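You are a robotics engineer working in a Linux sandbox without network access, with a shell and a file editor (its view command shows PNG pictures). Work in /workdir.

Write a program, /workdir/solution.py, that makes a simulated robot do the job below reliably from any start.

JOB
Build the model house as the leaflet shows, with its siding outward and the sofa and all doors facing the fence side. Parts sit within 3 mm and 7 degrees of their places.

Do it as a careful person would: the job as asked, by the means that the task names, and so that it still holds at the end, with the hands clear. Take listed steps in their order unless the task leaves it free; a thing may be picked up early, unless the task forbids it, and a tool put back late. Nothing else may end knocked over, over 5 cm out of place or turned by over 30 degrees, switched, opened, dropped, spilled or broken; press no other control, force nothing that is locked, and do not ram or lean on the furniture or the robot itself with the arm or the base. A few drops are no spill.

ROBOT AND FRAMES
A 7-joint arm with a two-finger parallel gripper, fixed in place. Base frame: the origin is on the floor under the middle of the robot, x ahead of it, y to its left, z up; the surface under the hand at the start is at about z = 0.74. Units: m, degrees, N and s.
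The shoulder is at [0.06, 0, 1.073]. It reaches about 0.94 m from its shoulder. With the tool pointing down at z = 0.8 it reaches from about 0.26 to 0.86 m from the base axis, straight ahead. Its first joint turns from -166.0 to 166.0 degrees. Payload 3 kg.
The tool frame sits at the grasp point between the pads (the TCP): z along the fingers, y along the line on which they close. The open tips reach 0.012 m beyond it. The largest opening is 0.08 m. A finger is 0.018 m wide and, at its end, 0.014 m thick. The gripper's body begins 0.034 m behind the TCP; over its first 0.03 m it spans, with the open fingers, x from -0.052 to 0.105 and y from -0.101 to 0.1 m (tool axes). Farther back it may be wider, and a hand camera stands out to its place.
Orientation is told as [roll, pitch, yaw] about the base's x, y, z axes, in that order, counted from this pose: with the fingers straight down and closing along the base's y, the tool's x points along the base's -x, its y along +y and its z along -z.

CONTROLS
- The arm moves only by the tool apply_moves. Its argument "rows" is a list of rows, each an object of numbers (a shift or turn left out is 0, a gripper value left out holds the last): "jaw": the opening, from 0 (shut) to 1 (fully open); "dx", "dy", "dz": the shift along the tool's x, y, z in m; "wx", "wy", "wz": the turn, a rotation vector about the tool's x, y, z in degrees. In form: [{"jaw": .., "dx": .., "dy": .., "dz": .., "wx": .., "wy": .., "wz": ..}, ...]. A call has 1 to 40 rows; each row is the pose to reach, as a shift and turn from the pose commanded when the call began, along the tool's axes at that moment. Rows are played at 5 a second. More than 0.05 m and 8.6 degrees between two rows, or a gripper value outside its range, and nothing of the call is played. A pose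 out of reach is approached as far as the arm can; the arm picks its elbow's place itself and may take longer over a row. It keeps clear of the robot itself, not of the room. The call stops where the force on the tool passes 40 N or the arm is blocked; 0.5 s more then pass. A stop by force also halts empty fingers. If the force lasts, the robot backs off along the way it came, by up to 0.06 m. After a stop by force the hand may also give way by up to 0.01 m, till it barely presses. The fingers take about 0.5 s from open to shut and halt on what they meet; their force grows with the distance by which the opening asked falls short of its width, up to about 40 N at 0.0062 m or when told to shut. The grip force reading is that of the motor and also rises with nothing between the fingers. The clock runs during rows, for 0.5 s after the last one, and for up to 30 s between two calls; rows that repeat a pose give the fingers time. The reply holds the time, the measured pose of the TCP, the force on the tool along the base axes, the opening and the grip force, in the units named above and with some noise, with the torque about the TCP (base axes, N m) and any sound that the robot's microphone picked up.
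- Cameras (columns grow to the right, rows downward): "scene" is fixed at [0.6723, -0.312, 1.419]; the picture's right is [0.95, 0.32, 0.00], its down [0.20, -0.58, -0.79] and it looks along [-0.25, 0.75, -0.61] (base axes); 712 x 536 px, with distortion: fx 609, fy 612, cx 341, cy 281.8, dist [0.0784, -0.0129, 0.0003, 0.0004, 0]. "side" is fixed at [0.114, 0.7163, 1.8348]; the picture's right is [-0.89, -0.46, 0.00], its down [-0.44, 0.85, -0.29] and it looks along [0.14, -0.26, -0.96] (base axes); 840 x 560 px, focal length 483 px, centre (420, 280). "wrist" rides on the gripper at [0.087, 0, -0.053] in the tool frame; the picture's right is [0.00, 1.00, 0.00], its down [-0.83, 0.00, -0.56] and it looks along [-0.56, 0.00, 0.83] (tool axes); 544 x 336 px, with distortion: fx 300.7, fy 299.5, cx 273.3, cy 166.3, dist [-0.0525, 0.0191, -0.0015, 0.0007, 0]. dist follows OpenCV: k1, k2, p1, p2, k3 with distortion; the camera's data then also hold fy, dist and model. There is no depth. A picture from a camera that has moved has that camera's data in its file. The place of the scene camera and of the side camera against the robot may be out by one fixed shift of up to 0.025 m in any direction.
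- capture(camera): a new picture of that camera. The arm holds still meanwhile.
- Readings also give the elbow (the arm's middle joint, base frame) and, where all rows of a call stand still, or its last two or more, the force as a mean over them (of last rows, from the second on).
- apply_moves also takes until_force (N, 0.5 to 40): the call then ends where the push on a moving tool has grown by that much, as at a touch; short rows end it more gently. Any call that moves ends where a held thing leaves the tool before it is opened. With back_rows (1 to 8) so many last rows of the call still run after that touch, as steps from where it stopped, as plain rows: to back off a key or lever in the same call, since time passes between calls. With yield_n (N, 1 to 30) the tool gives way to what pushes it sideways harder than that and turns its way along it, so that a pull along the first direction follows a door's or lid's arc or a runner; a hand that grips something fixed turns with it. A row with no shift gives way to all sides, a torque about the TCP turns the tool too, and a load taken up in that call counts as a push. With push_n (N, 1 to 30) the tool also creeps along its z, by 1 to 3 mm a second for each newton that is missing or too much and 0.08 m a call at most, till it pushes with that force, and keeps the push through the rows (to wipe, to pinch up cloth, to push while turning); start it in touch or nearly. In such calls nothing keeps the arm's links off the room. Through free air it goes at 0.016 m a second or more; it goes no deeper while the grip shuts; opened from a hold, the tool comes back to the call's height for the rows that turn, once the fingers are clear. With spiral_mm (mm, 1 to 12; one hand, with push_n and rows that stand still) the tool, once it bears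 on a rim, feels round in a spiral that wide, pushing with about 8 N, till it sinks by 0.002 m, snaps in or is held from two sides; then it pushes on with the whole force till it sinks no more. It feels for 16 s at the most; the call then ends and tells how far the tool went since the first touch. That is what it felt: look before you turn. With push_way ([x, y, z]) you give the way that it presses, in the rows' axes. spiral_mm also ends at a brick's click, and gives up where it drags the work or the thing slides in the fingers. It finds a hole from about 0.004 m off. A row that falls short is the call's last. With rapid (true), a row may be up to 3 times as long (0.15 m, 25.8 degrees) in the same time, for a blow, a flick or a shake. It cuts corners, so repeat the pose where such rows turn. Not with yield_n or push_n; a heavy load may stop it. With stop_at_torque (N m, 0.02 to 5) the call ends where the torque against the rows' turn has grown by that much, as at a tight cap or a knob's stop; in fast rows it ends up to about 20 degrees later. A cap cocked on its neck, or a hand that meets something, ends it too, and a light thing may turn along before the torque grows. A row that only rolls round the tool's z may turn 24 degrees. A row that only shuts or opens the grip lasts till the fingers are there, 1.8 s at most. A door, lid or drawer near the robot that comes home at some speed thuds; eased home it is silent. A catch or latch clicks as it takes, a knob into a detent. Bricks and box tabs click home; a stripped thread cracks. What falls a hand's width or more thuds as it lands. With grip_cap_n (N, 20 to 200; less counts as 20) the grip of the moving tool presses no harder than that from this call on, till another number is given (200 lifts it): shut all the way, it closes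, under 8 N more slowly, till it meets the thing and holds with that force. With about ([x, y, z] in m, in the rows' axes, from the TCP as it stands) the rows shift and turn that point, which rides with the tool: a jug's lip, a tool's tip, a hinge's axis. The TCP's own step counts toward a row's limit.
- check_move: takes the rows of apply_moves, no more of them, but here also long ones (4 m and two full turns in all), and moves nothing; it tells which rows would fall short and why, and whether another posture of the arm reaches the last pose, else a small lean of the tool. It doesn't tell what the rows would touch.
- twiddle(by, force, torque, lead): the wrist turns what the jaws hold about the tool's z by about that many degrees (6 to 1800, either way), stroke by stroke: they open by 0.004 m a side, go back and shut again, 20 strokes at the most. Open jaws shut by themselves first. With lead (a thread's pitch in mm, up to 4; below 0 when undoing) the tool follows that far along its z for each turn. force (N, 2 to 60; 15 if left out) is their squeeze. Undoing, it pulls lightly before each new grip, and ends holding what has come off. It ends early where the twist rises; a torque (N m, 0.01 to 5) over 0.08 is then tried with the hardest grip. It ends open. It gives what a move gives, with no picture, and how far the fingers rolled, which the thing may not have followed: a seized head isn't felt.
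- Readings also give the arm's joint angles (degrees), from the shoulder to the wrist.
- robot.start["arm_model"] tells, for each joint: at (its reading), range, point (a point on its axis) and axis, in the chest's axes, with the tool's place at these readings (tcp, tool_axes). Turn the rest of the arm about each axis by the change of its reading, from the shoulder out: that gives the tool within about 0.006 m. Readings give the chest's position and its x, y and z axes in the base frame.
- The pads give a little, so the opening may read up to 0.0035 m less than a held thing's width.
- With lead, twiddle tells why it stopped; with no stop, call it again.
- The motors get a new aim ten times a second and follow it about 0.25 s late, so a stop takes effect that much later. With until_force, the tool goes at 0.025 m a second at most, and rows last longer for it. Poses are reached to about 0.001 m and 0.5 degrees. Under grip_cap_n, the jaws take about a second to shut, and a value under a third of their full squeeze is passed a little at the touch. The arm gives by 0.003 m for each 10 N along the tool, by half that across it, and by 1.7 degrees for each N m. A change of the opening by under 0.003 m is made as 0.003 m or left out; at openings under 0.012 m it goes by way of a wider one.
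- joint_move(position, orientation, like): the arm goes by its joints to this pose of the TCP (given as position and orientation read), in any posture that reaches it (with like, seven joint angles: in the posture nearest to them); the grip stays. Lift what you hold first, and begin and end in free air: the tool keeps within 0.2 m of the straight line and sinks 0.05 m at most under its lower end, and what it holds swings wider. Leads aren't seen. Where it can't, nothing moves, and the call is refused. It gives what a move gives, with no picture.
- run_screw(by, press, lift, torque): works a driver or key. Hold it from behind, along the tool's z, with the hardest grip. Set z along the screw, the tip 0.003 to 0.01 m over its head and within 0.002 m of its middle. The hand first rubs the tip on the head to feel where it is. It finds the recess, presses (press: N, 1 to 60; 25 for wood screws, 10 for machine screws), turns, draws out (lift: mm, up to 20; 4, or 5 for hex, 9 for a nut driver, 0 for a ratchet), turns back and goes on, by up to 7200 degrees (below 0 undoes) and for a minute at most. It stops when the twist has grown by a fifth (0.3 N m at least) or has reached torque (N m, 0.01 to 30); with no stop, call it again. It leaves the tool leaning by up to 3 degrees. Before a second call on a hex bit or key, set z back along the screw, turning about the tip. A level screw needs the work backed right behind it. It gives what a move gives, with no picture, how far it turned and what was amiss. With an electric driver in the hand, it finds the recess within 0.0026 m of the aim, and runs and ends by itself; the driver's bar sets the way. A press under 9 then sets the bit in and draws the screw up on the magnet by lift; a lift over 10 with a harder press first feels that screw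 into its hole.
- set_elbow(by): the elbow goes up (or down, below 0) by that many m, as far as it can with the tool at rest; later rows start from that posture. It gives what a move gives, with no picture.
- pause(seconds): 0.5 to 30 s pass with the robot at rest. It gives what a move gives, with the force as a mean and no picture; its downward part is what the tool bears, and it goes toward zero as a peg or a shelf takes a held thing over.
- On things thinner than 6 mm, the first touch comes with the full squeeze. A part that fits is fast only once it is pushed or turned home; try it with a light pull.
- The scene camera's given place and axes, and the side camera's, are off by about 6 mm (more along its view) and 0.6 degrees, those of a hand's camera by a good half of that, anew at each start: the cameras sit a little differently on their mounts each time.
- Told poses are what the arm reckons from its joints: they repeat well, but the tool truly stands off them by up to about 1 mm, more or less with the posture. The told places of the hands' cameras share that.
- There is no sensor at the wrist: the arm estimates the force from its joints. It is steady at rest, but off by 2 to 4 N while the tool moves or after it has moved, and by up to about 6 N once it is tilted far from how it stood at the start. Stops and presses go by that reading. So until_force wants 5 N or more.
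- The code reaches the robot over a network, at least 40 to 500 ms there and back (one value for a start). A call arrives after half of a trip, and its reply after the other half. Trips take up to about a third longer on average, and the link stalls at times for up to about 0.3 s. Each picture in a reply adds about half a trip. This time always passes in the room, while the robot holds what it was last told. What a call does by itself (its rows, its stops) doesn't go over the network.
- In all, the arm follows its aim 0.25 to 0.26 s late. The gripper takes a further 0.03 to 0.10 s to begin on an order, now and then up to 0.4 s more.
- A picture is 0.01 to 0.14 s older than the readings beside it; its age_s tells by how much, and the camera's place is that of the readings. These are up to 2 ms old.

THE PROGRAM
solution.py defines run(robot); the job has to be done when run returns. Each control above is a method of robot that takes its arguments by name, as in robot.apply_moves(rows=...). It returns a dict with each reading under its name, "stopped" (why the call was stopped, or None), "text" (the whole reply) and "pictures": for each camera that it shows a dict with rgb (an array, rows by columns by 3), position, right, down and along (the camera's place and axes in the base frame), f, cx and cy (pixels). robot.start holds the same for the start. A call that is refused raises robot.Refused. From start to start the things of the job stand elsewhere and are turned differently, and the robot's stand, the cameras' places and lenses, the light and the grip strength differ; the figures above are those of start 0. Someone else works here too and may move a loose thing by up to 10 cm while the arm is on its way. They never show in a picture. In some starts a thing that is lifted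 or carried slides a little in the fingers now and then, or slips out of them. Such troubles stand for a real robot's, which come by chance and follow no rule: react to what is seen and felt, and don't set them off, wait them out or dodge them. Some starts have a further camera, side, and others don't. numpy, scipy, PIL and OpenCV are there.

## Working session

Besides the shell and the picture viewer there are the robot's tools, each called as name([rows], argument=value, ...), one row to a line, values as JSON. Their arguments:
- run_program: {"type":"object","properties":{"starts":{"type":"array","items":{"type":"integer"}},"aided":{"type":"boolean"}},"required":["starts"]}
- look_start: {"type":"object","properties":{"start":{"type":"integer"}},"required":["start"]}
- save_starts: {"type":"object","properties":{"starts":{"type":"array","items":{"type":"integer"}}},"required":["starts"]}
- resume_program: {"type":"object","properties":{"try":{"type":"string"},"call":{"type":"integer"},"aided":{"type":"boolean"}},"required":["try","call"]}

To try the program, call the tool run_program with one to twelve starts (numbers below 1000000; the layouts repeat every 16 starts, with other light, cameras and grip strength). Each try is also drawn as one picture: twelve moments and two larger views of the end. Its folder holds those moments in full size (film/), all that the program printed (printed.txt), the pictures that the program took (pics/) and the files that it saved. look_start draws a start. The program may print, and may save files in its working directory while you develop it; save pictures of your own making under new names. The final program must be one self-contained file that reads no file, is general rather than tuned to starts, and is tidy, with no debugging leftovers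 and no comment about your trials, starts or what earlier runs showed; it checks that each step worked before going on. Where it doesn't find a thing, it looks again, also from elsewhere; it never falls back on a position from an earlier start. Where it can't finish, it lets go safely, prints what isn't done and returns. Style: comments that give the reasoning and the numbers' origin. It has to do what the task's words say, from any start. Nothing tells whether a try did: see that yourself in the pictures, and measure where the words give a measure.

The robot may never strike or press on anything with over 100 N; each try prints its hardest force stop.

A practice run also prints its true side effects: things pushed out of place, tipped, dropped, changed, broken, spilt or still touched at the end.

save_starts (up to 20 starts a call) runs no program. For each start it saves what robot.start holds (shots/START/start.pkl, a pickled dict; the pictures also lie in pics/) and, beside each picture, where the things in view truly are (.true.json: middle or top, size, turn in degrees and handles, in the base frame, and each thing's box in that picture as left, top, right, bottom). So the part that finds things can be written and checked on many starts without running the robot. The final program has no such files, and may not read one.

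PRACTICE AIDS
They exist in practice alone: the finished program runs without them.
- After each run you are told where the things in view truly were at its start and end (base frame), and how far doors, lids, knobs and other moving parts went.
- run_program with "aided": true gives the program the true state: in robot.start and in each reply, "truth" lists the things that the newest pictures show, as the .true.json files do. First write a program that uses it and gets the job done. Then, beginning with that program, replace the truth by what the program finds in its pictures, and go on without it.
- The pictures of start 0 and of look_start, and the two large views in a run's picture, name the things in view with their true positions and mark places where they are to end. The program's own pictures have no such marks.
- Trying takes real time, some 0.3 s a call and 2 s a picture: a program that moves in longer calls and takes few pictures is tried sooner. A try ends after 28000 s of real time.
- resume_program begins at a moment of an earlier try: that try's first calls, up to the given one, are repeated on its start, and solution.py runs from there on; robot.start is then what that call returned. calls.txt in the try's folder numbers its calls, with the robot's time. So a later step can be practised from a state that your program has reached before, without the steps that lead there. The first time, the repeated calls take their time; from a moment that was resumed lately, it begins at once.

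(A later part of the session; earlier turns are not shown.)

```bash
cd /workdir; for s in 220 222; do echo == $s; grep -E "TAKE|PRINT|PLACED|trace|PUSH|MAKE|PULLED|TEST DROP|GAVE|SOUGHT|ROUND" runs/028_start$s/log.txt | cut -c1-170 | head -150; done
```

```text
== 220
[33 97s cpu57] TAKE sofa c0.9 w20 a224 at [ 0.  0. 15.] lean -0 j7 44 up [0. 0. 1.]
[38 113s cpu57] PRINT sofa: it isn't where it was
[46 126s cpu73]   trace sofa e0.79 p0.75 [-0.088  0.547  0.752] up [0.04 0.01 1.  ] vs truth [-1.1 -0.7 -1.2] yaw -0.1 tilt 0
[55 159s cpu89]   trace sofa e0.81 p0.68 [-0.088  0.546  0.752] up [-0.   -0.01  1.  ] vs truth [-1.3 -0.8 -0.8] yaw -0.1 tilt 0
[55 159s cpu89] TAKE sofa c2.0 w44 a192 at [ 0.  0. 19.] lean 0 j7 -49 up [-0. -0.  1.]
[75 209s cpu90]   PLACED sofa e0.83 p0.66 0.0 -0.1 0.4 -0.1 0.1 -0.4 vs truth [-1.2 -0.  -0.8] yaw -0.4 tilt 0
[83 224s cpu92]   PLACED sofa e0.80 p0.65 -0.2 -0.3 -0.3 0.5 0.3 0.0 vs truth [-1.7  0.3 -1.2] yaw -0.0 tilt 0
[83 224s cpu94] TAKE heater c1.5 w18 a98 at [-1.  0. 34.] lean 10 j7 1 up [0. 0. 1.]
[103 263s cpu96]   PLACED heater e0.73 p0.43 0.4 0.4 0.2 -0.6 -1.1 0.2 vs truth [-0.8  0.1 -0.4] yaw 0.0 tilt 0
[103 263s cpu98] TAKE wall 2 c0.2 w6 a256 at [ 0.  0. 57.] lean -0 j7 -19 up [-0.01 -0.    1.  ]
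[111 281s cpu99] PULLED [ -1. -35.  -0.]
[114 286s cpu99] TEST DROP wall 2 share 0.51 [0.135 0.672 0.89 ]
[114 286s cpu99] PRINT left wall: it slipped out of the fingers
[122 298s cpu115]   trace wall 2 e0.89 p0.89 [0.181 0.694 0.762] up [ 0.03 -1.    0.02] vs truth [-1.5 -0.2 -1.2] yaw 0.4 tilt 88
[131 332s cpu130]   trace wall 2 e0.90 p0.83 [0.182 0.694 0.762] up [ 0.02 -1.    0.03] vs truth [-1.4 -0.3 -1.2] yaw 0.3 tilt 88
[131 332s cpu133] TAKE wall 2 c15.5 w70 a15 at [-38. -12.  27.] lean -10 j7 -177 up [ 0. -1.  0.]
[152 393s cpu136]   PLACED wall 2 e0.75 p0.76 0.3 0.9 -0.2 0.2 0.1 0.1 vs truth [-0.8  0.6 -1.1] yaw -48.5 tilt 90
[152 393s cpu139] TAKE wall 2 c8.1 w6 a256 at [ 0.  0. 53.] lean 60 j7 11 up [-1.  0.  0.]
[172 435s cpu143]   PLACED wall 2 e0.88 p0.61 -0.5 -0.5 0.1 -0.3 0.1 -0.1 vs truth [-1.9  0.4 -1.4] yaw -0.1 tilt 0
[180 451s cpu145]   PLACED sofa e0.81 p0.65 -0.2 -0.2 0.2 0.4 0.6 0.4 vs truth [-1.8  0.3 -1.1] yaw 0.4 tilt 0
[180 451s cpu146]   PLACED heater e0.76 p0.38 0.5 -0.0 0.7 0.3 -0.2 -0.0 vs truth [-1.5  0.  -0. ] yaw 0.0 tilt 0
[180 451s cpu149]   PLACED wall 2 e0.85 p0.67 -0.5 -0.3 0.3 -0.2 0.1 0.1 vs truth [-1.8  0.4 -1.2] yaw 0.0 tilt 0
[180 451s cpu149] TAKE wall 3 c0.5 w6 a256 at [ 0.  0. 57.] lean -0 j7 -24 up [-0.  0.  1.]
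[200 494s cpu153]   PLACED wall 3 e0.83 p0.77 0.5 0.5 0.0 0.3 -0.3 -0.2 vs truth [-0.8  0.2 -1.2] yaw -0.2 tilt 0
[200 494s cpu155] TAKE wall 1 c0.3 w6 a256 at [ 0.  0. 57.] lean -0 j7 -17 up [-0.  0.  1.]
[210 517s cpu156] TEST DROP wall 1 share 1.08 [0.212 0.585 0.882]
[210 517s cpu156] PRINT door wall: it slipped out of the fingers
[218 532s cpu171]   trace wall 1 e0.87 p0.88 [0.212 0.606 0.794] up [ 0.   -0.17  0.99] vs truth [-0.8  0.2 -0.9] yaw -0.3 tilt 10
[227 565s cpu186]   trace wall 1 e0.86 p0.81 [0.212 0.606 0.794] up [-0.   -0.17  0.99] vs truth [-0.9  0.3 -1.1] yaw -0.2 tilt 10
[227 565s cpu186] TAKE wall 1 c0.8 w6 a256 at [ 0.  0. 57.] lean -10 j7 -88 up [-0.   -0.17  0.99]
[246 618s cpu190]   PLACED wall 1 e0.91 p0.85 -0.3 0.9 0.1 0.7 -0.1 -0.2 vs truth [-0.5  0.6 -0.9] yaw -0.3 tilt 0
[254 632s cpu192]   PLACED sofa e0.83 p0.44 0.0 -0.1 0.3 0.6 0.3 -0.2 vs truth [-1.5  0.2 -0.9] yaw -0.2 tilt 0
[254 632s cpu193]   PLACED heater e0.77 p0.45 0.7 0.3 0.6 0.7 -0.5 -0.2 vs truth [-1.2  0.1 -0.1] yaw -0.0 tilt 0
[254 632s cpu196]   PLACED wall 2 e0.85 p0.54 -0.4 0.0 0.3 0.1 -0.2 -0.3 vs truth [-1.5  0.2 -1.1] yaw 0.7 tilt 0
[254 632s cpu197]   PLACED wall 3 e0.79 p0.77 0.2 0.2 0.3 0.1 0.5 -0.0 vs truth [-0.7  0.1 -1.1] yaw -0.1 tilt 0
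[254 632s cpu200]   PLACED wall 1 e0.92 p0.78 -0.2 0.3 0.2 0.1 0.1 -0.2 vs truth [-0.8  0.4 -1. ] yaw -0.2 tilt 0
[254 632s cpu201] TAKE wall 4 c1.7 w6 a256 at [ 0.  0. 53.] lean 10 j7 -24 up [-0. -0.  1.]
[275 690s cpu205]   PLACED wall 4 e0.88 p0.80 0.9 0.0 0.3 0.2 -0.7 -0.2 vs truth [-1.3  0.7 -1. ] yaw -0.2 tilt 0
[275 690s cpu207] TAKE garage c1.6 w66 a256 at [ 0.  0. 39.] lean -0 j7 -47 up [0. 0. 1.]
[287 718s cpu208] PRINT garage: it slipped out of the fingers
[295 730s cpu219]   trace garage e0.55 p0.77 [0.359 0.344 0.761] up [0. 0. 1.] vs truth [-0.7 -0.  -0.9] yaw -0.1 tilt 180
[304 759s cpu234]   trace garage e0.51 p0.80 [0.359 0.344 0.761] up [0. 0. 1.] vs truth [-0.6 -0.1 -0.9] yaw -0.1 tilt 180
[304 759s cpu234] TAKE garage c1.3 w66 a256 at [15.  0. 39.] lean 0 j7 -90 up [0. 0. 1.]
[326 812s cpu239]   PLACED garage e0.56 p0.83 0.2 -0.6 0.1 -0.8 0.1 0.2 vs truth [-1.5  0.1 -0.9] yaw 0.0 tilt 180
[334 826s cpu241]   PLACED sofa e0.81 p0.36 -0.3 -0.2 0.2 0.5 0.7 -0.4 vs truth [-1.5 -0.3 -0.9] yaw 0.5 tilt 0
[334 826s cpu242]   PLACED heater e0.82 p0.40 0.3 0.2 0.7 0.5 0.0 -0.4 vs truth [-1.3  0.6  0.1] yaw -0.0 tilt 0
[334 826s cpu245]   PLACED wall 2 e0.84 p0.37 -0.3 -0.0 0.1 0.1 -0.1 0.1 vs truth [-1.4 -0.3 -1.2] yaw -0.1 tilt 0
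[334 826s cpu248]   PLACED wall 3 e0.87 p0.69 0.4 0.4 0.1 0.2 0.3 0.0 vs truth [-0.8  0.6 -1.3] yaw -0.2 tilt 0
[334 826s cpu251]   PLACED wall 1 e0.93 p0.74 -0.3 0.5 0.1 0.2 -0.3 -0.3 vs truth [-0.9  0.3 -1. ] yaw -0.4 tilt 0
[334 826s cpu255]   PLACED wall 4 e0.76 p0.78 0.8 0.4 -0.6 0.7 0.3 0.2 vs truth [-1.5  0.4 -1.7] yaw 0.0 tilt 0
[334 826s cpu258]   PLACED garage e0.52 p0.84 0.0 -0.4 0.1 -0.4 0.4 0.1 vs truth [-1.4  0.4 -1. ] yaw -0.0 tilt 180
[334 826s cpu259] TAKE attic floor c1.1 w50 a168 at [ 0.  0. 24.] lean -0 j7 -9 up [0. 0. 1.]
[354 883s cpu264]   PLACED attic floor e0.76 p0.83 0.7 0.7 0.2 0.3 -0.0 -0.1 vs truth [-1.6  0.2 -1. ] yaw -0.3 tilt 0
[354 883s cpu266] TAKE garage roof c0.9 w72 a160 at [ 0.  0. 11.] lean -0 j7 -60 up [0. 0. 1.]
[364 906s cpu266] TEST DROP garage roof share 0.36 [0.403 0.296 0.852]
[364 906s cpu266] PRINT garage roof: it slipped out of the fingers
[372 921s cpu280]   trace garage roof e0.75 p0.80 [0.451 0.112 0.746] up [ 0.14 -0.04 -0.99] 
[381 953s cpu294]   trace garage roof e0.66 p0.81 [0.45  0.112 0.747] up [-0.05  0.05 -1.  ] 
[381 953s cpu299] TAKE garage roof c4.7 w54 a80 at [  0. -27.  -7.] lean -4 j7 -16 up [-0.05  0.05 -1.  ]
[401 1005s cpu304]   PLACED garage roof e0.75 p0.86 -0.3 0.7 1.3 1.0 1.1 0.5 vs truth [-1.   0.6 -1.8] yaw 0.6 tilt 180
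[401 1005s cpu310] TAKE garage roof c11.4 w54 a64 at [ 0. 31. -7.] lean -20 j7 32 up [ 0. -0. -1.]
[420 1047s cpu313]   PLACED garage roof e0.66 p0.78 1.3 -0.0 -1.5 0.2 0.0 -0.6 vs truth [-0.9  1.3 -0.7] yaw 0.1 tilt 90
[420 1047s cpu318] TAKE garage roof c4.7 w54 a160 at [0. 0. 7.] lean -30 j7 -139 up [-0.  1.  0.]
[439 1082s cpu322]   PLACED garage roof e0.39 p0.80 -1.6 1.6 -0.1 0.5 0.7 -2.2 vs truth [0.4 0.7 7.8] yaw -2.2 tilt 0
[439 1082s cpu322] TAKE garage roof c4.0 w72 a80 at [ 0.  0. 16.] lean -20 j7 -37 up [ 0.   -0.34  0.94]
[443 1092s cpu323] PRINT garage roof: it isn't where it was
[451 1106s cpu340]   trace garage roof e0.76 p0.81 [0.552 0.099 0.748] up [-0.03  0.    1.  ] vs truth [-0.6  1.3 -0. ] yaw 0.1 tilt 0
[460 1140s cpu356]   trace garage roof e0.73 p0.84 [0.552 0.099 0.748] up [-0.    0.01  1.  ] vs truth [-1.   1.2 -0.8] yaw -0.0 tilt 0
[460 1140s cpu356] TAKE garage roof c0.8 w72 a160 at [ 0.  0. 11.] lean 0 j7 11 up [-0.  0.  1.]
[501 1295s cpu368] PRINT garage roof: it doesn't go in
[503 1307s cpu372] GO ROUND
[514 1323s cpu374]   PLACED garage roof e0.85 p0.84 0.5 0.2 -0.5 0.3 -0.1 -0.1 vs truth [-0.6  1.2 -1.1] yaw 0.0 tilt 0
[514 1323s cpu374] TAKE garage roof c0.8 w72 a160 at [ 0.  0. 11.] lean -0 j7 11 up [0. 0. 1.]
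[553 1444s cpu386] PRINT garage roof: it doesn't go in
[563 1465s cpu392]   PLACED garage roof e0.84 p0.85 -0.2 -0.3 -0.4 -0.3 0.1 0.4 vs truth [-0.   1.  -1.1] yaw 0.4 tilt 0
[563 1465s cpu392] TAKE garage roof c0.8 w72 a160 at [ 0.  0. 11.] lean -0 j7 11 up [0. 0. 1.]
[602 1585s cpu401] PRINT garage roof: it doesn't go in
[604 1595s cpu404] GO ROUND
[606 1598s cpu404] PRINT garage roof: it slipped out of the fingers
[614 1612s cpu414]   trace garage roof e0.77 p0.82 [0.567 0.097 0.748] up [-0.03 -0.    1.  ] vs truth [-0.5  1.3 -0.8] yaw -0.0 tilt 0
[623 1639s cpu424]   trace garage roof e0.75 p0.84 [0.567 0.097 0.747] up [0.01 0.01 1.  ] vs truth [-0.9  1.2 -0.8] yaw 0.0 tilt 0
[623 1639s cpu424] TAKE garage roof c0.9 w72 a160 at [ 0.  0. 11.] lean 0 j7 26 up [0. 0. 1.]
[664 1786s cpu434] PRINT garage roof: it doesn't go in
[665 1795s cpu437] PRINT garage roof: it slipped out of the fingers
[665 1795s cpu437] GAVE UP garage roof the garage roof couldn't be built in
[666 1797s cpu437] TAKE house roof c1.0 w12 a224 at [-8.  0. 54.] lean -0 j7 4 up [0. 0. 1.]
[685 1832s cpu442]   PLACED house roof e0.67 p0.78 -0.9 0.2 0.7 0.9 0.4 0.8 vs truth [-1.6 -0.5 -0.5] yaw 0.6 tilt 0
[685 1832s cpu444] TAKE pool c1.6 w50 a72 at [ 0.  0. 20.] lean -0 j7 -1 up [0. 0. 1.]
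[695 1854s cpu444] TEST DROP pool share 0.85 [0.393 0.481 0.801]
[695 1854s cpu444] PRINT pool: it slipped out of the fingers
[703 1868s cpu459]   trace pool e0.91 p0.87 [0.372 0.48  0.769] up [-0.    0.01  1.  ] vs truth [-1.7  0.7 -1.1] yaw -0.0 tilt 0
[712 1902s cpu473]   trace pool e0.92 p0.78 [0.372 0.48  0.769] up [0.01 0.01 1.  ] vs truth [-1.7  0.8 -1.2] yaw 0.0 tilt 0
[712 1902s cpu475] TAKE pool c1.7 w50 a72 at [ 0.  0. 20.] lean -0 j7 -38 up [0. 0. 1.]
[732 1950s cpu478]   PLACED pool e0.89 p0.91 0.9 -0.2 0.0 0.1 -0.4 -1.0 vs truth [-1.2 -0.1 -1.1] yaw -0.0 tilt 0
[740 1963s cpu482]   PLACED garage e0.53 p0.82 0.2 -0.4 0.6 -0.8 0.5 0.3 vs truth [-1.2  0.8 -0.6] yaw 0.1 tilt 180
[740 1963s cpu487]   PLACED house roof e0.80 p0.73 -0.6 0.2 0.7 0.2 0.3 0.2 vs truth [-1.3  0.6 -0.2] yaw 0.0 tilt 0
[740 1963s cpu489]   PLACED pool e0.91 p0.88 0.6 -0.5 -0.4 0.4 0.3 0.7 vs truth [-1.3  0.1 -1.5] yaw 0.0 tilt 0
[740 1963s cpu490] TAKE doghouse c1.3 w28 a256 at [ 0.  0. 19.] lean -0 j7 -92 up [0. 0. 1.]
[751 1995s cpu491] TEST DROP doghouse share 0.02 [0.616 0.417 0.845]
[751 1995s cpu491] PRINT doghouse: it slipped out of the fingers
[759 2008s cpu507]   trace doghouse e0.84 p0.69 [0.616 0.419 0.754] up [ 0.   -0.01  1.  ] vs truth [-1.2  0.7 -1.6] yaw 0.5 tilt 0
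[768 2042s cpu522]   trace doghouse e0.86 p0.79 [0.616 0.419 0.754] up [0.   0.01 1.  ] vs truth [-1.2  0.9 -1.2] yaw -0.3 tilt 0
[768 2042s cpu523] TAKE doghouse c1.3 w28 a256 at [ 0.  0. 19.] lean -0 j7 -96 up [0. 0. 1.]
[778 2077s cpu523] PRINT doghouse: it slipped out of the fingers
[786 2092s cpu540]   trace doghouse e0.71 p0.79 [0.692 0.398 0.753] up [0.01 1.   0.03] vs truth [-1.3  1.1 -0.8] yaw 1.9 tilt 90
[795 2128s cpu557]   trace doghouse e0.77 p0.84 [0.692 0.398 0.753] up [ 0.02  1.   -0.02] vs truth [-1.2  1.2 -1.4] yaw -0.1 tilt 90
[795 2128s cpu563] TAKE doghouse c6.1 w22 a225 at [ 0.  9. 15.] lean -20 j7 106 up [ 0.  1. -0.]
[806 2170s cpu563] PRINT doghouse: it slipped out of the fingers
[814 2182s cpu580]   trace doghouse e0.72 p0.58 [0.68  0.462 0.75 ] up [-0.76  0.15 -0.63] vs truth [ 5.4 -0.2 -1.3] yaw -8.5 tilt 138
[818 2205s cpu588]   trace doghouse e0.87 p0.68 [0.674 0.463 0.75 ] up [ 0.67  0.   -0.74] vs truth [-0.9  0.8 -1.4] yaw 0.9 tilt 138
[818 2205s cpu594] TAKE doghouse c4.9 w28 a197 at [8. 0. 5.] lean -8 j7 57 up [ 0.67  0.   -0.74]
[837 2252s cpu595]   PLACED doghouse e0.89 p0.77 -0.2 -0.2 -0.2 -0.3 -0.2 0.9 vs truth [-0.5  0.7 -1.4] yaw -77.4 tilt 90
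[837 2252s cpu601] TAKE doghouse c5.8 w28 a194 at [ 8.  0. 19.] lean -20 j7 16 up [1. 0. 0.]
[858 2295s cpu603]   NOT PLACED doghouse e0.43 p0.74 3.7 0.5 -3.6 0.8 1.5 0.4 vs truth [-0.9 -0.3 -0.2] yaw 1.5 tilt 0
[858 2295s cpu603] PRINT doghouse: it doesn't seem to sit right
[867 2313s cpu616]   trace doghouse e0.78 p0.72 [0.534 0.326 0.754] up [-0.01 -0.01  1.  ] vs truth [-0.9  0.8 -1.2] yaw -0.2 tilt 0
[876 2344s cpu633]   trace doghouse e0.75 p0.53 [0.534 0.326 0.754] up [-0.01 -0.01  1.  ] vs truth [-1.   0.7 -1. ] yaw 0.6 tilt 0
[876 2344s cpu633] TAKE doghouse c1.2 w28 a256 at [ 0.  0. 19.] lean 0 j7 -55 up [-0. -0.  1.]
[887 2382s cpu633] PRINT doghouse: it slipped out of the fingers
[895 2393s cpu650]   trace doghouse e0.83 p0.69 [0.404 0.384 0.754] up [-0.  0.  1.] vs truth [-1.1  0.6 -1.4] yaw 0.9 tilt 0
[904 2427s cpu666]   trace doghouse e0.84 p0.56 [0.404 0.384 0.754] up [-0. -0.  1.] vs truth [-1.1  0.4 -1.4] yaw 0.4 tilt 0
[904 2427s cpu666] TAKE doghouse c0.9 w28 a256 at [ 0.  0. 19.] lean -0 j7 48 up [-0. -0.  1.]
[926 2485s cpu669]   PLACED doghouse e0.85 p0.61 -0.3 -0.9 0.3 -0.7 0.6 0.1 vs truth [-0.5  0.6 -0.8] yaw -0.1 tilt 0
[934 2498s cpu673]   PLACED garage e0.53 p0.82 0.7 -0.4 0.6 -0.8 -0.2 0.2 vs truth [-0.7  0.7 -0.9] yaw -0.0 tilt 180
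[934 2498s cpu678]   PLACED house roof e0.79 p0.73 -0.5 0.2 0.7 0.1 0.3 0.2 vs truth [-0.8  0.7 -0.4] yaw 0.0 tilt 0
[934 2498s cpu679]   PLACED pool e0.91 p0.87 0.6 -0.5 -0.4 0.5 0.3 0.5 vs truth [-0.9  0.2 -1.7] yaw -0.0 tilt 0
[934 2498s cpu680]   PLACED doghouse e0.84 p0.49 -0.3 -0.5 -0.2 0.2 0.7 0.1 vs truth [-0.5  0.7 -1.5] yaw -0.0 tilt 0
[934 2498s cpu681] TAKE chimney c0.6 w17 a80 at [ 0.  0. 50.] lean -0 j7 17 up [0. 0. 1.]
[953 2542s cpu683]   PLACED chimney e0.75 p0.64 -0.7 -0.5 -0.3 -0.1 0.6 2.0 vs truth [-1.4  0.7 -0.7] yaw 1.8 tilt 0
[953 2542s cpu729] TAKE fence 2 c1.1 w4 a256 at [29.  0. 19.] lean 0 j7 -31 up [ 0. -0.  1.]
[963 2591s cpu730] TEST DROP fence 2 share 0.93 [0.001 0.727 0.807]
[963 2591s cpu730] PRINT right fence: it slipped out of the fingers
[971 2605s cpu746]   trace fence 2 e0.56 p0.66 [0.001 0.727 0.784] up [-0.24 -0.31 -0.92] vs truth [-1.9 -0.3 15.8] yaw 4.3 tilt 0
[980 2638s cpu758]   trace fence 2 e0.73 p0.64 [0.001 0.727 0.767] up [-0.01  0.01  1.  ] vs truth [-1.8 -0.7 -1.5] yaw 0.0 tilt 0
[980 2638s cpu759] TAKE fence 2 c2.9 w76 a80 at [ 0.  2. 23.] lean 1 j7 67 up [-0.01  0.01  1.  ]
[999 2683s cpu763]   PLACED fence 2 e0.82 p0.76 0.0 -0.3 -0.1 -0.5 -0.2 -0.1 vs truth [-0.8  0.3 -0.9] yaw 0.7 tilt 0
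[1007 2700s cpu768]   PLACED garage e0.52 p0.81 0.2 -0.4 0.6 -0.5 0.5 0.2 vs truth [-1.   0.8 -0.8] yaw 0.0 tilt 180
[1007 2700s cpu773]   PLACED house roof e0.76 p0.74 0.2 0.1 0.4 0.1 -0.0 0.1 vs truth [-1.9  0.1 -0.1] yaw -0.1 tilt 0
[1007 2700s cpu775]   PLACED pool e0.90 p0.89 0.4 -0.6 -0.1 -0.0 0.6 0.3 vs truth [-1.1  0.1 -1.3] yaw 0.0 tilt 0
[1007 2700s cpu775]   PLACED doghouse e0.86 p0.51 -0.1 -0.6 -0.1 0.0 0.3 0.3 vs truth [-0.6  0.5 -1.3] yaw 0.2 tilt 0
[1007 2700s cpu776]   PLACED chimney e0.76 p0.66 0.9 0.4 -0.8 1.0 -0.6 0.4 vs truth [-1.2  0.6 -1. ] yaw 0.3 tilt 0
[1007 2700s cpu780]   PLACED fence 2 e0.70 p0.34 -0.0 -0.4 -0.1 -0.4 -0.1 -0.4 vs truth [-1.2 -0.1 -1.2] yaw 0.5 tilt 0
[1007 2700s cpu795] TAKE fence 1 c1.9 w4 a256 at [29.  0. 19.] lean -10 j7 -37 up [-0.  0.  1.]
[1018 2751s cpu796] TEST DROP fence 1 share 0.08 [0.064 0.809 0.838]
[1018 2751s cpu796] PRINT left fence: it slipped out of the fingers
[1026 2763s cpu811]   trace fence 1 e0.71 p0.76 [0.083 0.808 0.773] up [-0.27  0.16  0.95] vs truth [-4.3 -1.5 -0.2] yaw 0.4 tilt 15
[1035 2795s cpu821]   trace fence 1 e0.73 p0.77 [0.086 0.809 0.772] up [-0.27 -0.01  0.96] vs truth [-1.7  0.3 -1. ] yaw 0.5 tilt 15
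[1035 2795s cpu830] TAKE fence 1 c2.2 w4 a256 at [29.  0. 19.] lean -5 j7 -33 up [-0.27 -0.01  0.96]
< truncated lines 150-153 >
...-0 j7 -99 up [0. 0. 1.]
[60 155s cpu56]   PLACED sofa e0.77 p0.61 -0.2 0.1 0.5 -0.2 -0.2 -0.7 vs truth [0.1 0.4 0.8] yaw -0.3 tilt 0
[60 155s cpu59] TAKE heater c0.4 w18 a96 at [ 0.  0. 30.] lean -0 j7 -3 up [0. 0. 1.]
[82 198s cpu61]   PLACED heater e0.68 p0.47 -0.1 -0.3 0.1 0.7 0.3 -0.1 vs truth [-0.8  0.4 -0.9] yaw 0.0 tilt 0
[82 198s cpu62] TAKE wall 2 c0.2 w6 a256 at [ 0.  0. 53.] lean -0 j7 -15 up [0. 0. 1.]
[90 217s cpu63] PULLED [-24. -26.   0.]
[102 240s cpu66]   PLACED wall 2 e0.79 p0.67 0.1 -0.2 -0.0 -0.1 -0.4 0.4 vs truth [-0.8  0.2 -1.6] yaw 0.9 tilt 0
[102 240s cpu66] TAKE wall 3 c0.4 w6 a256 at [ 0.  0. 57.] lean -0 j7 -18 up [0. 0. 1.]
[113 266s cpu67] TEST DROP wall 3 share 0.91 [0.555 0.28  0.828]
[113 266s cpu67] PRINT right wall: it slipped out of the fingers
[123 287s cpu82]   trace wall 3 e0.81 p0.92 [0.574 0.311 0.782] up [ 0.04 -0.81  0.58] vs truth [-0.8 -0.5 -0.9] yaw -0.1 tilt 55
[132 321s cpu97]   trace wall 3 e0.83 p0.93 [0.574 0.311 0.782] up [ 0.04 -0.81  0.58] vs truth [-0.5 -0.5 -1. ] yaw -0.2 tilt 55
[132 321s cpu99] MAKE ROOM wall 3
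[132 321s cpu159] PRINT right wall: there is no way to take it to its place
[132 321s cpu161] MAKE ROOM wall 3
[132 321s cpu222] PRINT right wall: there is no way to take it to its place
[132 321s cpu225] MAKE ROOM wall 3
[132 321s cpu288] PRINT right wall: there is no way to take it to its place
[132 321s cpu291] MAKE ROOM wall 3
[132 321s cpu351] PRINT right wall: there is no way to take it to its place
[132 321s cpu354] MAKE ROOM wall 3
[132 321s cpu415] PRINT right wall: there is no way to take it to its place
[132 321s cpu418] MAKE ROOM wall 3
[132 321s cpu479] PRINT right wall: there is no way to take it to its place
[132 321s cpu482] MAKE ROOM wall 3
[132 321s cpu545] PRINT right wall: there is no way to take it to its place
[132 321s cpu545] GAVE UP right wall the right wall couldn't be built in
[132 321s cpu547] TAKE wall 1 c0.2 w6 a256 at [ 0.  0. 57.] lean -0 j7 -11 up [-0.  0.  1.]
[152 394s cpu551]   PLACED wall 1 e0.85 p0.82 -0.1 0.7 0.1 0.6 -0.1 -0.2 vs truth [ 0.1 -0.3 -1.3] yaw 0.3 tilt 0
[152 394s cpu552] TAKE wall 4 c2.6 w6 a224 at [ 0.  0. 60.] lean 0 j7 -201 up [-0.  0.  1.]
[162 423s cpu553] TEST DROP wall 4 share 0.96 [0.6   0.345 0.881]
[162 423s cpu553] PRINT window wall: it slipped out of the fingers
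[170 438s cpu567]   trace wall 4 e0.89 p0.88 [0.643 0.352 0.758] up [-0.   -0.87  0.49] vs truth [-1.1 -0.4 -1.4] yaw -0.4 tilt 61
[179 472s cpu581]   trace wall 4 e0.90 p0.88 [0.643 0.352 0.758] up [-0.   -0.87  0.49] vs truth [-1.  -0.4 -1.1] yaw -0.4 tilt 61
[179 472s cpu583] MAKE ROOM wall 4
[179 472s cpu593] PRINT window wall: there is no way to take it to its place
[179 472s cpu597] MAKE ROOM wall 4
[179 472s cpu610] PRINT window wall: there is no way to take it to its place
[179 472s cpu613] MAKE ROOM wall 4
[179 472s cpu625] PRINT window wall: there is no way to take it to its place
[179 472s cpu628] MAKE ROOM wall 4
[179 472s cpu641] PRINT window wall: there is no way to take it to its place
[179 472s cpu643] MAKE ROOM wall 4
[179 472s cpu652] PRINT window wall: there is no way to take it to its place
[179 472s cpu654] MAKE ROOM wall 4
[179 472s cpu665] PRINT window wall: there is no way to take it to its place
[179 472s cpu667] MAKE ROOM wall 4
[179 472s cpu677] PRINT window wall: there is no way to take it to its place
[179 472s cpu677] GAVE UP window wall the window wall couldn't be built in
[179 472s cpu678] TAKE garage c0.6 w48 a256 at [ 0.  0. 35.] lean -0 j7 13 up [0. 0. 1.]
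[189 524s cpu679] TEST DROP garage share 0.71 [0.596 0.057 0.85 ]
[189 524s cpu679] PRINT garage: it slipped out of the fingers
[197 541s cpu695]   trace garage e0.83 p0.75 [0.618 0.035 0.765] up [0.21 0.01 0.98] vs truth [-1.2 -0.2 -1.3] yaw -0.0 tilt 12
[206 576s cpu711]   trace garage e0.81 p0.77 [0.619 0.035 0.766] up [0.21 0.01 0.98] vs truth [-1.  -0.3 -1.5] yaw 0.1 tilt 12
[206 576s cpu711] TAKE garage c1.0 w66 a256 at [ 0.  0. 22.] lean 12 j7 4 up [0.21 0.01 0.98]
[227 634s cpu716]   PLACED garage e0.85 p0.65 0.1 0.1 -0.1 -0.2 -0.1 0.8 vs truth [-1.2 -0.4 -1.3] yaw 0.3 tilt 0
[235 651s cpu718]   PLACED sofa e0.74 p0.36 -1.3 -0.1 1.8 0.5 -1.1 0.4 vs truth [-0.9 -0.2 -2. ] yaw 0.9 tilt 5
[235 651s cpu719]   NOT PLACED heater e0.31 p0.06 1.0 0.1 7.0 -10.2 -0.4 0.3 vs truth [  3.  -14.3   7.4] yaw -0.0 tilt 53
[244 673s cpu735]   trace heater e0.44 p0.49 [0.577 0.478 0.788] up [ 0.3   0.47 -0.83] vs truth [  6.4 154.4  14.2] yaw 0.0 tilt 53
[253 708s cpu752]   trace heater e0.26 p0.55 [0.58  0.513 0.768] up [ 0.08  0.5  -0.86] vs truth [  9.9 189.8  -5.7] yaw 0.0 tilt 53
[279 768s cpu800]   trace heater e0.34 p0.63 [0.608 0.594 0.762] up [ 0.88 -0.24 -0.41] vs truth [ 37.7 270.4 -12.1] yaw 0.0 tilt 53
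[288 815s cpu818]   trace heater e0.37 p0.54 [0.618 0.628 0.77 ] up [-0.19 -0.66 -0.72] vs truth [ 47.9 304.6  -4.4] yaw 0.0 tilt 53
[314 876s cpu865]   trace heater e0.42 p0.67 [0.604 0.585 0.768] up [ 0.96 -0.02 -0.29] vs truth [ 33.1 260.9  -6.3] yaw -0.0 tilt 53
[323 924s cpu881]   trace heater e0.34 p0.52 [0.616 0.626 0.764] up [ 0.65 -0.72 -0.25] vs truth [ 45.4 302.2 -10. ] yaw 0.0 tilt 53
[323 924s cpu881] PRINT heater: the heater wasn't found
[332 960s cpu900]   trace heater e0.40 p0.45 [0.576 0.478 0.788] up [ 0.32  0.44 -0.84] vs truth [  5.6 153.8  14.3] yaw -0.0 tilt 53
[341 998s cpu917]   trace heater e0.28 p0.56 [0.583 0.514 0.772] up [-0.07 -0.41 -0.91] vs truth [ 12.5 190.   -2.4] yaw 0.0 tilt 53
[367 1058s cpu963]   trace heater e0.34 p0.68 [0.608 0.594 0.762] up [ 0.8  -0.39 -0.46] vs truth [ 37.9 270.3 -11.6] yaw 0.0 tilt 53
[376 1106s cpu980]   trace heater e0.39 p0.52 [0.616 0.626 0.768] up [ 0.21 -0.8  -0.56] vs truth [ 45.7 302.2  -6.5] yaw 0.0 tilt 53
[402 1164s cpu1013]   trace heater e0.36 p0.57 [0.589 0.537 0.765] up [-0.91 -0.26 -0.33] vs truth [ 18.7 213.4  -8.7] yaw 0.0 tilt 53
[411 1214s cpu1029]   trace heater e0.38 p0.50 [0.589 0.534 0.766] up [ 0.62  0.77 -0.13] vs truth [ 18.9 210.5  -8. ] yaw -0.0 tilt 53
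[411 1214s cpu1029] PRINT heater: the heater wasn't found
[420 1249s cpu1048]   trace heater e0.39 p0.49 [0.571 0.494 0.774] up [-0.05  0.46 -0.89] vs truth [1.000e-01 1.707e+02 4.000e-01] yaw 0.0 tilt 53
[429 1289s cpu1067]   trace heater e0.32 p0.50 [0.569 0.324 0.762] up [ 0.45  0.12 -0.88] vs truth [ -1.8   0.8 -12. ] yaw -0.0 tilt 53
[455 1351s cpu1114]   trace heater e0.40 p0.58 [0.601 0.578 0.768] up [ 0.91  0.3  -0.27] vs truth [ 30.3 253.8  -6. ] yaw 0.0 tilt 53
[464 1400s cpu1128]   trace heater e0.33 p0.52 [0.588 0.533 0.768] up [ 0.97 -0.08  0.21] vs truth [ 17.9 209.7  -6.1] yaw 0.0 tilt 53
[490 1456s cpu1160]   trace heater e0.41 p0.51 [0.605 0.584 0.767] up [ 0.85  0.38 -0.36] vs truth [ 34.4 260.2  -7.4] yaw 0.0 tilt 53
[499 1503s cpu1172]   trace heater e0.39 p0.56 [0.607 0.595 0.766] up [-0.02  0.99 -0.14] vs truth [ 36.6 271.6  -7.8] yaw -0.0 tilt 53
[499 1503s cpu1172] PRINT heater: the heater wasn't found
[508 1535s cpu1185]   trace heater e0.36 p0.45 [0.586 0.471 0.778] up [-0.36 -0.14 -0.92] vs truth [ 16.  147.4   3.7] yaw 0.0 tilt 53
[517 1567s cpu1197]   trace heater e0.31 p0.67 [0.577 0.507 0.778] up [ 0.35  0.43 -0.83] vs truth [  6.7 183.1   3.2] yaw -0.0 tilt 53
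[543 1622s cpu1231]   trace heater e0.51 p0.68 [0.602 0.581 0.768] up [ 0.83  0.49 -0.25] vs truth [ 31.4 257.2  -6.3] yaw 0.0 tilt 53
[552 1670s cpu1242]   trace heater e0.37 p0.60 [0.59  0.536 0.767] up [0.99 0.01 0.14] vs truth [ 19.1 212.1  -7.1] yaw -0.0 tilt 53
[578 1723s cpu1274]   trace heater e0.48 p0.64 [0.604 0.59  0.769] up [0.81 0.52 0.26] vs truth [ 33.9 266.1  -4.7] yaw -0.0 tilt 53
[587 1773s cpu1285]   trace heater e0.43 p0.43 [0.615 0.622 0.765] up [0.98 0.2  0.06] vs truth [ 44.6 298.   -8.9] yaw -0.0 tilt 53
[587 1773s cpu1285] PRINT heater: the heater wasn't found
[596 1804s cpu1300]   trace heater e0.39 p0.46 [0.576 0.477 0.79 ] up [ 0.29  0.47 -0.83] vs truth [  6.  153.2  15.7] yaw -0.0 tilt 53
[605 1838s cpu1314]   trace heater e0.28 p0.49 [0.589 0.524 0.774] up [-0.34  0.42 -0.84] vs truth [ 18.2 200.5   0.3] yaw -0.0 tilt 53
[631 1894s cpu1347]   trace heater e0.40 p0.56 [0.588 0.542 0.764] up [ 0.71  0.32 -0.63] vs truth [ 17.9 218.  -10.4] yaw 0.0 tilt 53
[640 1944s cpu1361]   trace heater e0.40 p0.52 [0.589 0.535 0.767] up [ 0.97 -0.05 -0.23] vs truth [ 18.3 210.8  -6.5] yaw -0.0 tilt 53
[666 1999s cpu1401]   trace heater e0.40 p0.57 [0.603 0.578 0.768] up [ 0.89 -0.13  0.45] vs truth [ 32.4 254.1  -6.4] yaw 0.0 tilt 53
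[675 2049s cpu1415]   trace heater e0.42 p0.47 [0.613 0.612 0.769] up [-1.   -0.01 -0.09] vs truth [ 42.3 288.5  -5.8] yaw -0.0 tilt 53
[675 2049s cpu1415] PRINT heater: the heater wasn't found
[684 2082s cpu1430]   trace heater e0.32 p0.47 [0.577 0.482 0.774] up [ 0.31  0.49 -0.82] vs truth [  6.4 157.9   0.4] yaw 0.0 tilt 53
[693 2117s cpu1443]   trace heater e0.42 p0.56 [0.588 0.535 0.771] up [-0.99 -0.01  0.12] vs truth [ 17.8 211.6  -3.6] yaw -0.0 tilt 53
[719 2172s cpu1490]   trace heater e0.36 p0.60 [0.59  0.541 0.766] up [ 0.8   0.31 -0.52] vs truth [ 20.1 217.5  -8.1] yaw -0.0 tilt 53
[728 2221s cpu1507]   trace heater e0.37 p0.50 [0.589 0.534 0.767] up [ 0.98  0.01 -0.22] vs truth [ 18.4 210.7  -6.6] yaw -0.0 tilt 53
[754 2281s cpu1555]   trace heater e0.38 p0.68 [0.6   0.574 0.77 ] up [ 0.49  0.71 -0.5 ] vs truth [ 29.5 250.   -3.8] yaw -0.0 tilt 53
[763 2330s cpu1571]   trace heater e0.40 p0.38 [0.588 0.533 0.764] up [ 1.   -0.   -0.04] vs truth [ 17.7 209.4  -9.7] yaw 0.0 tilt 53
[763 2330s cpu1571] PRINT heater: the heater wasn't found
[772 2366s cpu1588]   trace heater e0.39 p0.49 [0.571 0.494 0.775] up [-0.    0.42 -0.91] vs truth [1.000e-01 1.703e+02 5.000e-01] yaw -0.0 tilt 53
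[781 2404s cpu1602]   trace heater e0.34 p0.45 [0.592 0.54  0.769] up [0.22 0.97 0.03] vs truth [ 21.1 216.3  -5. ] yaw 0.0 tilt 53
[807 2460s cpu1650]   trace heater e0.51 p0.63 [0.608 0.596 0.763] up [ 0.89 -0.37 -0.27] vs truth [ 37.9 272.1 -11.3] yaw 0.0 tilt 53
[816 2508s cpu1664]   trace heater e0.39 p0.51 [0.614 0.621 0.766] up [-0.98  0.08 -0.16] vs truth [ 43.8 297.5  -8. ] yaw 0.0 tilt 53
[842 2563s cpu1711]   trace heater e0.36 p0.61 [0.595 0.557 0.768] up [ 0.9  -0.15 -0.4 ] vs truth [ 24.2 233.5  -6.3] yaw 0.0 tilt 53
[851 2612s cpu1727]   trace heater e0.38 p0.54 [0.609 0.602 0.766] up [ 0.05 -0.98 -0.18] vs truth [ 38.9 278.3  -7.9] yaw 0.0 tilt 53
[851 2612s cpu1727] PRINT heater: the heater wasn't found
[860 2648s cpu1745]   trace heater e0.35 p0.40 [0.585 0.472 0.776] up [ 0.42 -0.02 -0.91] vs truth [ 14.6 148.8   1.7] yaw -0.0 tilt 53
[869 2685s cpu1762]   trace heater e0.32 p0.55 [0.577 0.505 0.775] up [-0.23 -0.04 -0.97] vs truth [  6.  181.6   0.8] yaw -0.0 tilt 53
[895 2745s cpu1814]   trace heater e0.38 p0.66 [0.599 0.582 0.771] up [ 0.9   0.19 -0.39] vs truth [ 29.  258.4  -2.8] yaw -0.0 tilt 53
[904 2794s cpu1831]   trace heater e0.32 p0.48 [0.606 0.592 0.767] up [-0.19  0.98 -0.02] vs truth [ 35.6 268.7  -7.1] yaw -0.0 tilt 53
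[930 2853s cpu1863]   trace heater e0.44 p0.50 [0.598 0.572 0.771] up [ 0.32  0.89 -0.33] vs truth [ 27.9 247.8  -3.1] yaw -0.0 tilt 53
[939 2902s cpu1881]   trace heater e0.40 p0.60 [0.607 0.601 0.769] up [ 0.96  0.14 -0.22] vs truth [ 37.  277.7  -4.8] yaw 0.0 tilt 53
[939 2902s cpu1906] MAKE ROOM heater
[939 2902s cpu1912] TAKE fence 2 c1.0 w4 a256 at [29.  0. 19.] lean -0 j7 -26 up [-0.01 -0.    1.  ]
[950 2955s cpu1913] TEST DROP fence 2 share 0.57 [0.358 0.369 0.849]
[950 2955s cpu1913] PRINT heater: it slipped out of the fingers
[950 2955s cpu1913] GAVE UP heater the heater couldn't be built in
[951 2957s cpu1916]   PLACED wall 2 e0.80 p0.49 0.3 -0.2 -0.4 -0.2 -0.2 0.2 vs truth [-1.   0.1 -2. ] yaw -0.4 tilt 0
[951 2957s cpu1919]   PLACED wall 1 e0.91 p0.70 -0.0 0.1 0.0 0.1 -0.1 -0.1 vs truth [-0.2 -0.1 -1.2] yaw 0.4 tilt 0
[951 2957s cpu1922]   PLACED garage e0.88 p0.67 -0.1 0.0 -0.4 -0.4 0.1 0.6 vs truth [-1.1 -0.7 -1.4] yaw 0.1 tilt 0
[951 2957s cpu1923] TAKE attic floor c1.2 w50 a168 at [ 0. -1. 24.] lean -0 j7 1 up [0. 0. 1.]
[970 3004s cpu1927]   PLACED attic floor e0.69 p0.84 0.6 0.2 0.0 0.3 -0.0 -0.0 vs truth [-0.9 -0.4 -1.4] yaw 0.4 tilt 0
[970 3004s cpu1928] TAKE garage roof c1.3 w72 a160 at [0. 0. 9.] lean -0 j7 -100 up [0. 0. 1.]
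[980 3025s cpu1929] TEST DROP garage roof share 0.05 [ 0.387 -0.175  0.837]
[980 3025s cpu1929] PRINT garage roof: it slipped out of the fingers
[989 3042s cpu1942]   trace garage roof e0.71 p0.86 [ 0.388 -0.174  0.747] up [ 0.   -0.01  1.  ] vs truth [-0.2 -0.4 -0.9] yaw -0.4 tilt 0
[999 3076s cpu1955]   trace garage roof e0.68 p0.84 [ 0.388 -0.174  0.747] up [-0. -0.  1.] vs truth [-0.3 -0.2 -1. ] yaw -0.6 tilt 0
[999 3076s cpu1955] TAKE garage roof c1.3 w72 a160 at [0. 0. 9.] lean 0 j7 -100 up [-0. -0.  1.]
[1018 3124s cpu1960]   PLACED garage roof e0.73 p0.81 -0.4 0.9 0.1 0.7 -0.3 0.0 vs truth [-0.1 -0.3 -1.9] yaw -0.2 tilt 0
[1026 3140s cpu1964]   PLACED attic floor e0.69 p0.77 -0.3 0.1 0.3 -0.3 -0.1 0.1 vs truth [-1.  -0.5 -1.2] yaw 0.6 tilt 0
[1026 3140s cpu1967]   PLACED garage roof e0.79 p0.72 -0.2 0.5 0.5 0.3 0.1 -0.1 vs truth [-0.5 -0.5 -1.3] yaw -0.3 tilt 0
[1026 3140s cpu1967] TAKE house roof c1.6 w12 a224 at [-8.  0. 54.] lean -0 j7 -91 up [0. 0. 1.]
[1045 3184s cpu1972]   PLACED house roof e0.70 p0.78 -0.2 -0.2 0.6 0.4 0.1 0.2 vs truth [-0.7 -0.1 -0.6] yaw 0.7 tilt 0
[1045 3184s cpu1974] TAKE pool c3.7 w50 a57 at [-1.  0. 22.] lean 10 j7 1 up [0. 0. 1.]
[1066 3232s cpu1976]   PLACED pool e0.85 p0.81 0.6 -0.2 0.0 -0.6 -0.5 -0.3 vs truth [-1.1  0.5 -1.4] yaw 0.0 tilt 0
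[1066 3232s cpu1977] TAKE doghouse c2.2 w22 a192 at [ 0. -5. 20.] lean -0 j7 -23 up [0. 0. 1.]
[1076 3255s cpu1977] TEST DROP doghouse share 0.81 [0.479 0.142 0.82 ]
[1076 3255s cpu1977] PRINT doghouse: it slipped out of the fingers
[1084 3269s cpu1991]   trace doghouse e0.80 p0.45 [0.499 0.127 0.774] up [0.01 0.   1.  ] vs truth [-0.4 -0.9 -1.1] yaw 1.1 tilt 0
[1094 3305s cpu2001]   trace doghouse e0.75 p0.43 [0.499 0.127 0.774] up [ 0.01 -0.02  1.  ] vs truth [-0.4 -0.5 -1.5] yaw 1.7 tilt 0
[1094 3305s cpu2001] TAKE doghouse c1.4 w28 a256 at [ 0.  0. 19.] lean -0 j7 -72 up [ 0. -0.  1.]
[1116 3362s cpu2003]   PLACED doghouse e0.81 p0.52 0.3 -0.2 0.3 -0.2 0.3 0.3 vs truth [-0.9 -0.2 -0.9] yaw -0.2 tilt 0
[1125 3382s cpu2007]   PLACED garage roof e0.74 p0.80 -0.3 0.7 0.6 0.2 0.0 -0.2 vs truth [-0.3 -0.8 -1.6] yaw -0.3 tilt 0
[1125 3382s cpu2012]   PLACED house roof e0.77 p0.73 -0.2 -0.4 0.5 -0.3 0.1 0.0 vs truth [-0.3 -0.1 -1.2] yaw 0.5 tilt 0
[1125 3382s cpu2013]   PLACED pool e0.86 p0.87 -0.4 0.1 -0.5 1.0 -0.3 0.8 vs truth [-1.  -0.3 -2.1] yaw 0.0 tilt 0
[1125 3382s cpu2014]   PLACED doghouse e0.84 p0.36 0.4 -0.3 -0.1 -0.2 0.4 0.4 vs truth [-1.2 -0.9 -1.5] yaw -0.0 tilt 0
[1125 3382s cpu2015] TAKE chimney c0.4 w17 a80 at [ 0.  0. 48.] lean -0 j7 -16 up [0. 0. 1.]
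[1136 3416s cpu2016] TEST DROP chimney share 0.33 [0.366 0.396 0.925]
[1136 3416s cpu2016] PRINT chimney: it slipped out of the fingers
```

```bash
cd /workdir; cat dev/show.py dev/retrace.py dev/why.py; cat dev/st.py; ls runs/028_start220/st | head -100 | tr '\n' ' '
```

```text
"""show.py scale cols RUN:n ... : dumped states drawn over their pictures -> /tmp/a.png"""
import sys
exec(open('/workdir/dev/replay.py').read())
sc,cols=float(sys.argv[1]),int(sys.argv[2]); ims=[]
for a in sys.argv[3:]:
    r,n=a.split(':'); S,v,T,h,d=st(r,int(n))
    im=draw(S,v,[b for b in [*T.values(),h] if b and b.name not in('surroundings','leaflet')],sc); cv2.putText(im,a,(4,14),0,0.5,(0,255,255),1); ims.append(im)
tile(ims,cols)
"""retrace.py RUN[:n] ... : runs recorded searches again; prints old and new result against the truth"""
import sys
exec(open('/workdir/dev/replay.py').read())
def retrace(run,n):
    b=offline(run,n,'trace'); d=b.d; r=glob.glob(f'/workdir/runs/{run}*')[0]
    off=sum(1 for _ in open(r+'/calls.txt'))-int(open(r+'/log.txt').readlines()[-1].split()[0][1:])
    V=[pic(run,k+off,o,d.get('ahead',0)) for k,o in d['views']]; old=Body(d['old'][0],SHN[d['old'][1]],d['old'][2])
    g=Ground([*b.others(),b.top],np.r_[d['corner']+d['span'],0],d['span'],b.table); t=time.time()
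    f=b.sight.trace(V,old,b.others(),g,d['hints'],d['entry']); o=b.sight.judge(V,old.moved(d['result']),b.others())
    T=[np.array(x['centre']) for x in d['truth'] or [] if isinstance(x,dict) and 'centre' in x and d['old'][1].split()[-1] in x['name']]
    err=lambda at: min([np.linalg.norm(apply(at,old.shape.middle)-c)*1e3 for c in T] or [-1])
    m=misplacement(old.shape,f.body.at,d['result']); same=np.abs(apply(m,old.shape.hull)-old.shape.hull).max()<0.004
    print(run,n,old.name,'span %.2f old m%.2f err %.0f | new m%.2f err %.0f'%(d['span'],o.merit,err(d['result']),f.merit,err(f.body.at)),'same' if same else 'DIFF',flush=True); return b,f
if __name__=='__main__':
    for a in sys.argv[1:]:
        if ':' in a: r,n=a.split(':'); retrace(r,int(n))
        else:
            for f in sorted(glob.glob(f'/workdir/runs/{a}*/st/*_trace.pkl'),key=lambda f:(len(f),f)):
                d=pickle.load(open(f,'rb'))
                if d['span']>0.18: retrace(f.split('/')[3],int(os.path.basename(f).split('_')[0]))
"""why(b, name): which tests kill the grasps on a part"""
exec(open('/workdir/dev/replay.py').read())
import collections
def why(b,name):
    part=b.things[name]; room=b.room(name); S=Stand(part,room); C=collections.Counter(); best={}
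    ks,idx=np.nonzero(np.isfinite(S.bounds)); print('grasps',S.bounds.size,'pass cheap',len(ks))
    sel=np.random.default_rng(0).permutation(len(ks))[:1500]
    for k,i in zip(ks[sel],idx[sel]):
        g=S.grasps[i]; tool=part.at@part.shape.likes[k]@g.tool; pts=finger_points(float(np.clip(g.width+4*MM,12.5*MM,FULL_OPENING)))
        fg=room.gap(apply(tool,pts),0.02); hg=room.hand_gap(tool,*reach_for(tool)[1:],0.02)
        who=min(b.others(name),key=lambda o:Room([o],0).hand_gap(tool,*reach_for(tool)[1:],0.05)).name if hg<4*MM else ''
        whof=min(b.others(name),key=lambda o:Room([o],0).gap(apply(tool,pts),0.05)).name if fg<1*MM else ''
        key=('fingers:'+whof if whof else 'hand:'+who if who else 'ok' if S.judge(k,i,True) else 'own'); C[key]+=1
        best[key]=max(best.get(key,-9),round((fg if whof else hg)/MM,1))
    print(dict(C),best)
def plan_view(b,out='/tmp/a.png',res=0.002):
    im=np.full((400,650,3),255,np.uint8); T=inv(b.top.at); px=lambda P:np.c_[325+apply(T,P)[:,0]/res,190-apply(T,P)[:,1]/res].astype(np.int32)
    for o in [b.top,*b.things.values()]:
        for c in o.shape.corners: cv2.polylines(im,[cv2.convexHull(px(apply(o.at,c)))],True,(0,0,0),1)
    cv2.circle(im,tuple(px([SHOULDER])[0]),8,(0,0,255),-1); return im
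"""dev: load a dumped state. st(run,n) -> (S, view, things, held, d)"""
exec(open('/workdir/dev/data.py').read())
import json
SHN={**KINDS,'base':BASE,'rack':RACK,'full rack':FULL_RACK,'leaflet':LEAFLET,'surroundings':SURROUNDINGS}
def pic(run,n,width=0.08,ahead=0.0):
    r=glob.glob(f'/workdir/runs/{run}*')[0]; caps=[int(l.split()[0]) for l in open(r+'/calls.txt') if 'capture' in l]
    F=sorted(glob.glob(r+'/pics/*_wrist.json'),key=lambda f:int(os.path.basename(f).split('_')[0])); f=F[caps.index(n)-len(caps)]; p=json.load(open(f)); p['rgb']=cv2.imread(f[:-4]+'png')[:,:,::-1].copy()
    v=View(p,width,ahead); v.tool0=v.tool.copy(); return v
def st(run,n,tag=''):
    f=sorted(glob.glob(f'/workdir/runs/{run}*/st/{n:03d}_*{tag}*.pkl'))[-1]; d=pickle.load(open(f,'rb')); S=Tracer(); S.mount=d['mount']; S.table_tint=d['white']
    dec=lambda x: x and Body(x[0],SHN[x[1]],x[2],x[3])
    return S,pic(run,d['pic'],d['width'],d.get('ahead',0)),{x[0]:dec(x) for x in d['things']},dec(d['held']),d
033_do_sofa.pkl 033_survey.pkl 038_part.pkl 046_trace.pkl 055_do_sofa.pkl 055_trace.pkl 060_part.pkl 067_held.pkl 075_placed.pkl 083_do_heater.pkl 088_part.pkl 095_held.pkl 1007_do_left_fence.pkl 1012_part.pkl 1026_trace.pkl 1035_do_left_fence.pkl 1035_trace.pkl 103_do_left_wall.pkl 103_placed.pkl 1040_part.pkl 1047_held.pkl 1055_placed.pkl 1061_part.pkl 1075_trace.pkl 107_part.pkl 1084_do_left_fence.pkl 1084_trace.pkl 1094_end.pkl 122_trace.pkl 131_do_left_wall.pkl 131_trace.pkl 135_part.pkl 143_held.pkl 152_placed.pkl 156_part.pkl 164_held.pkl 172_placed.pkl 180_do_right_wall.pkl 185_part.pkl 192_held.pkl 200_do_door_wall.pkl 200_placed.pkl 204_part.pkl 218_trace.pkl 227_do_door_wall.pkl 227_trace.pkl 231_part.pkl 238_held.pkl 246_placed.pkl 254_do_window_wall.pkl 259_part.pkl 266_held.pkl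 275_do_garage.pkl 275_placed.pkl 281_part.pkl 295_trace.pkl 304_do_garage.pkl 304_trace.pkl 308_part.pkl 315_held.pkl 319_held.pkl 321_held.pkl 326_placed.pkl 334_do_attic_floor.pkl 339_part.pkl 346_held.pkl 354_do_garage_roof.pkl 354_placed.pkl 358_part.pkl 372_trace.pkl 381_do_garage_roof.pkl 381_trace.pkl 386_part.pkl 393_held.pkl 401_placed.pkl 405_part.pkl 412_held.pkl 420_placed.pkl 424_part.pkl 431_held.pkl 439_placed.pkl 443_part.pkl 451_trace.pkl 460_do_garage_roof.pkl 460_trace.pkl 464_part.pkl 471_held.pkl 475_held.pkl 477_held.pkl 481_held.pkl 483_held.pkl 487_held.pkl 489_held.pkl 493_held.pkl 495_held.pkl 499_held.pkl 501_held.pkl 506_held.pkl 514_do_garage_roof.pkl 514_placed.pkl 
```

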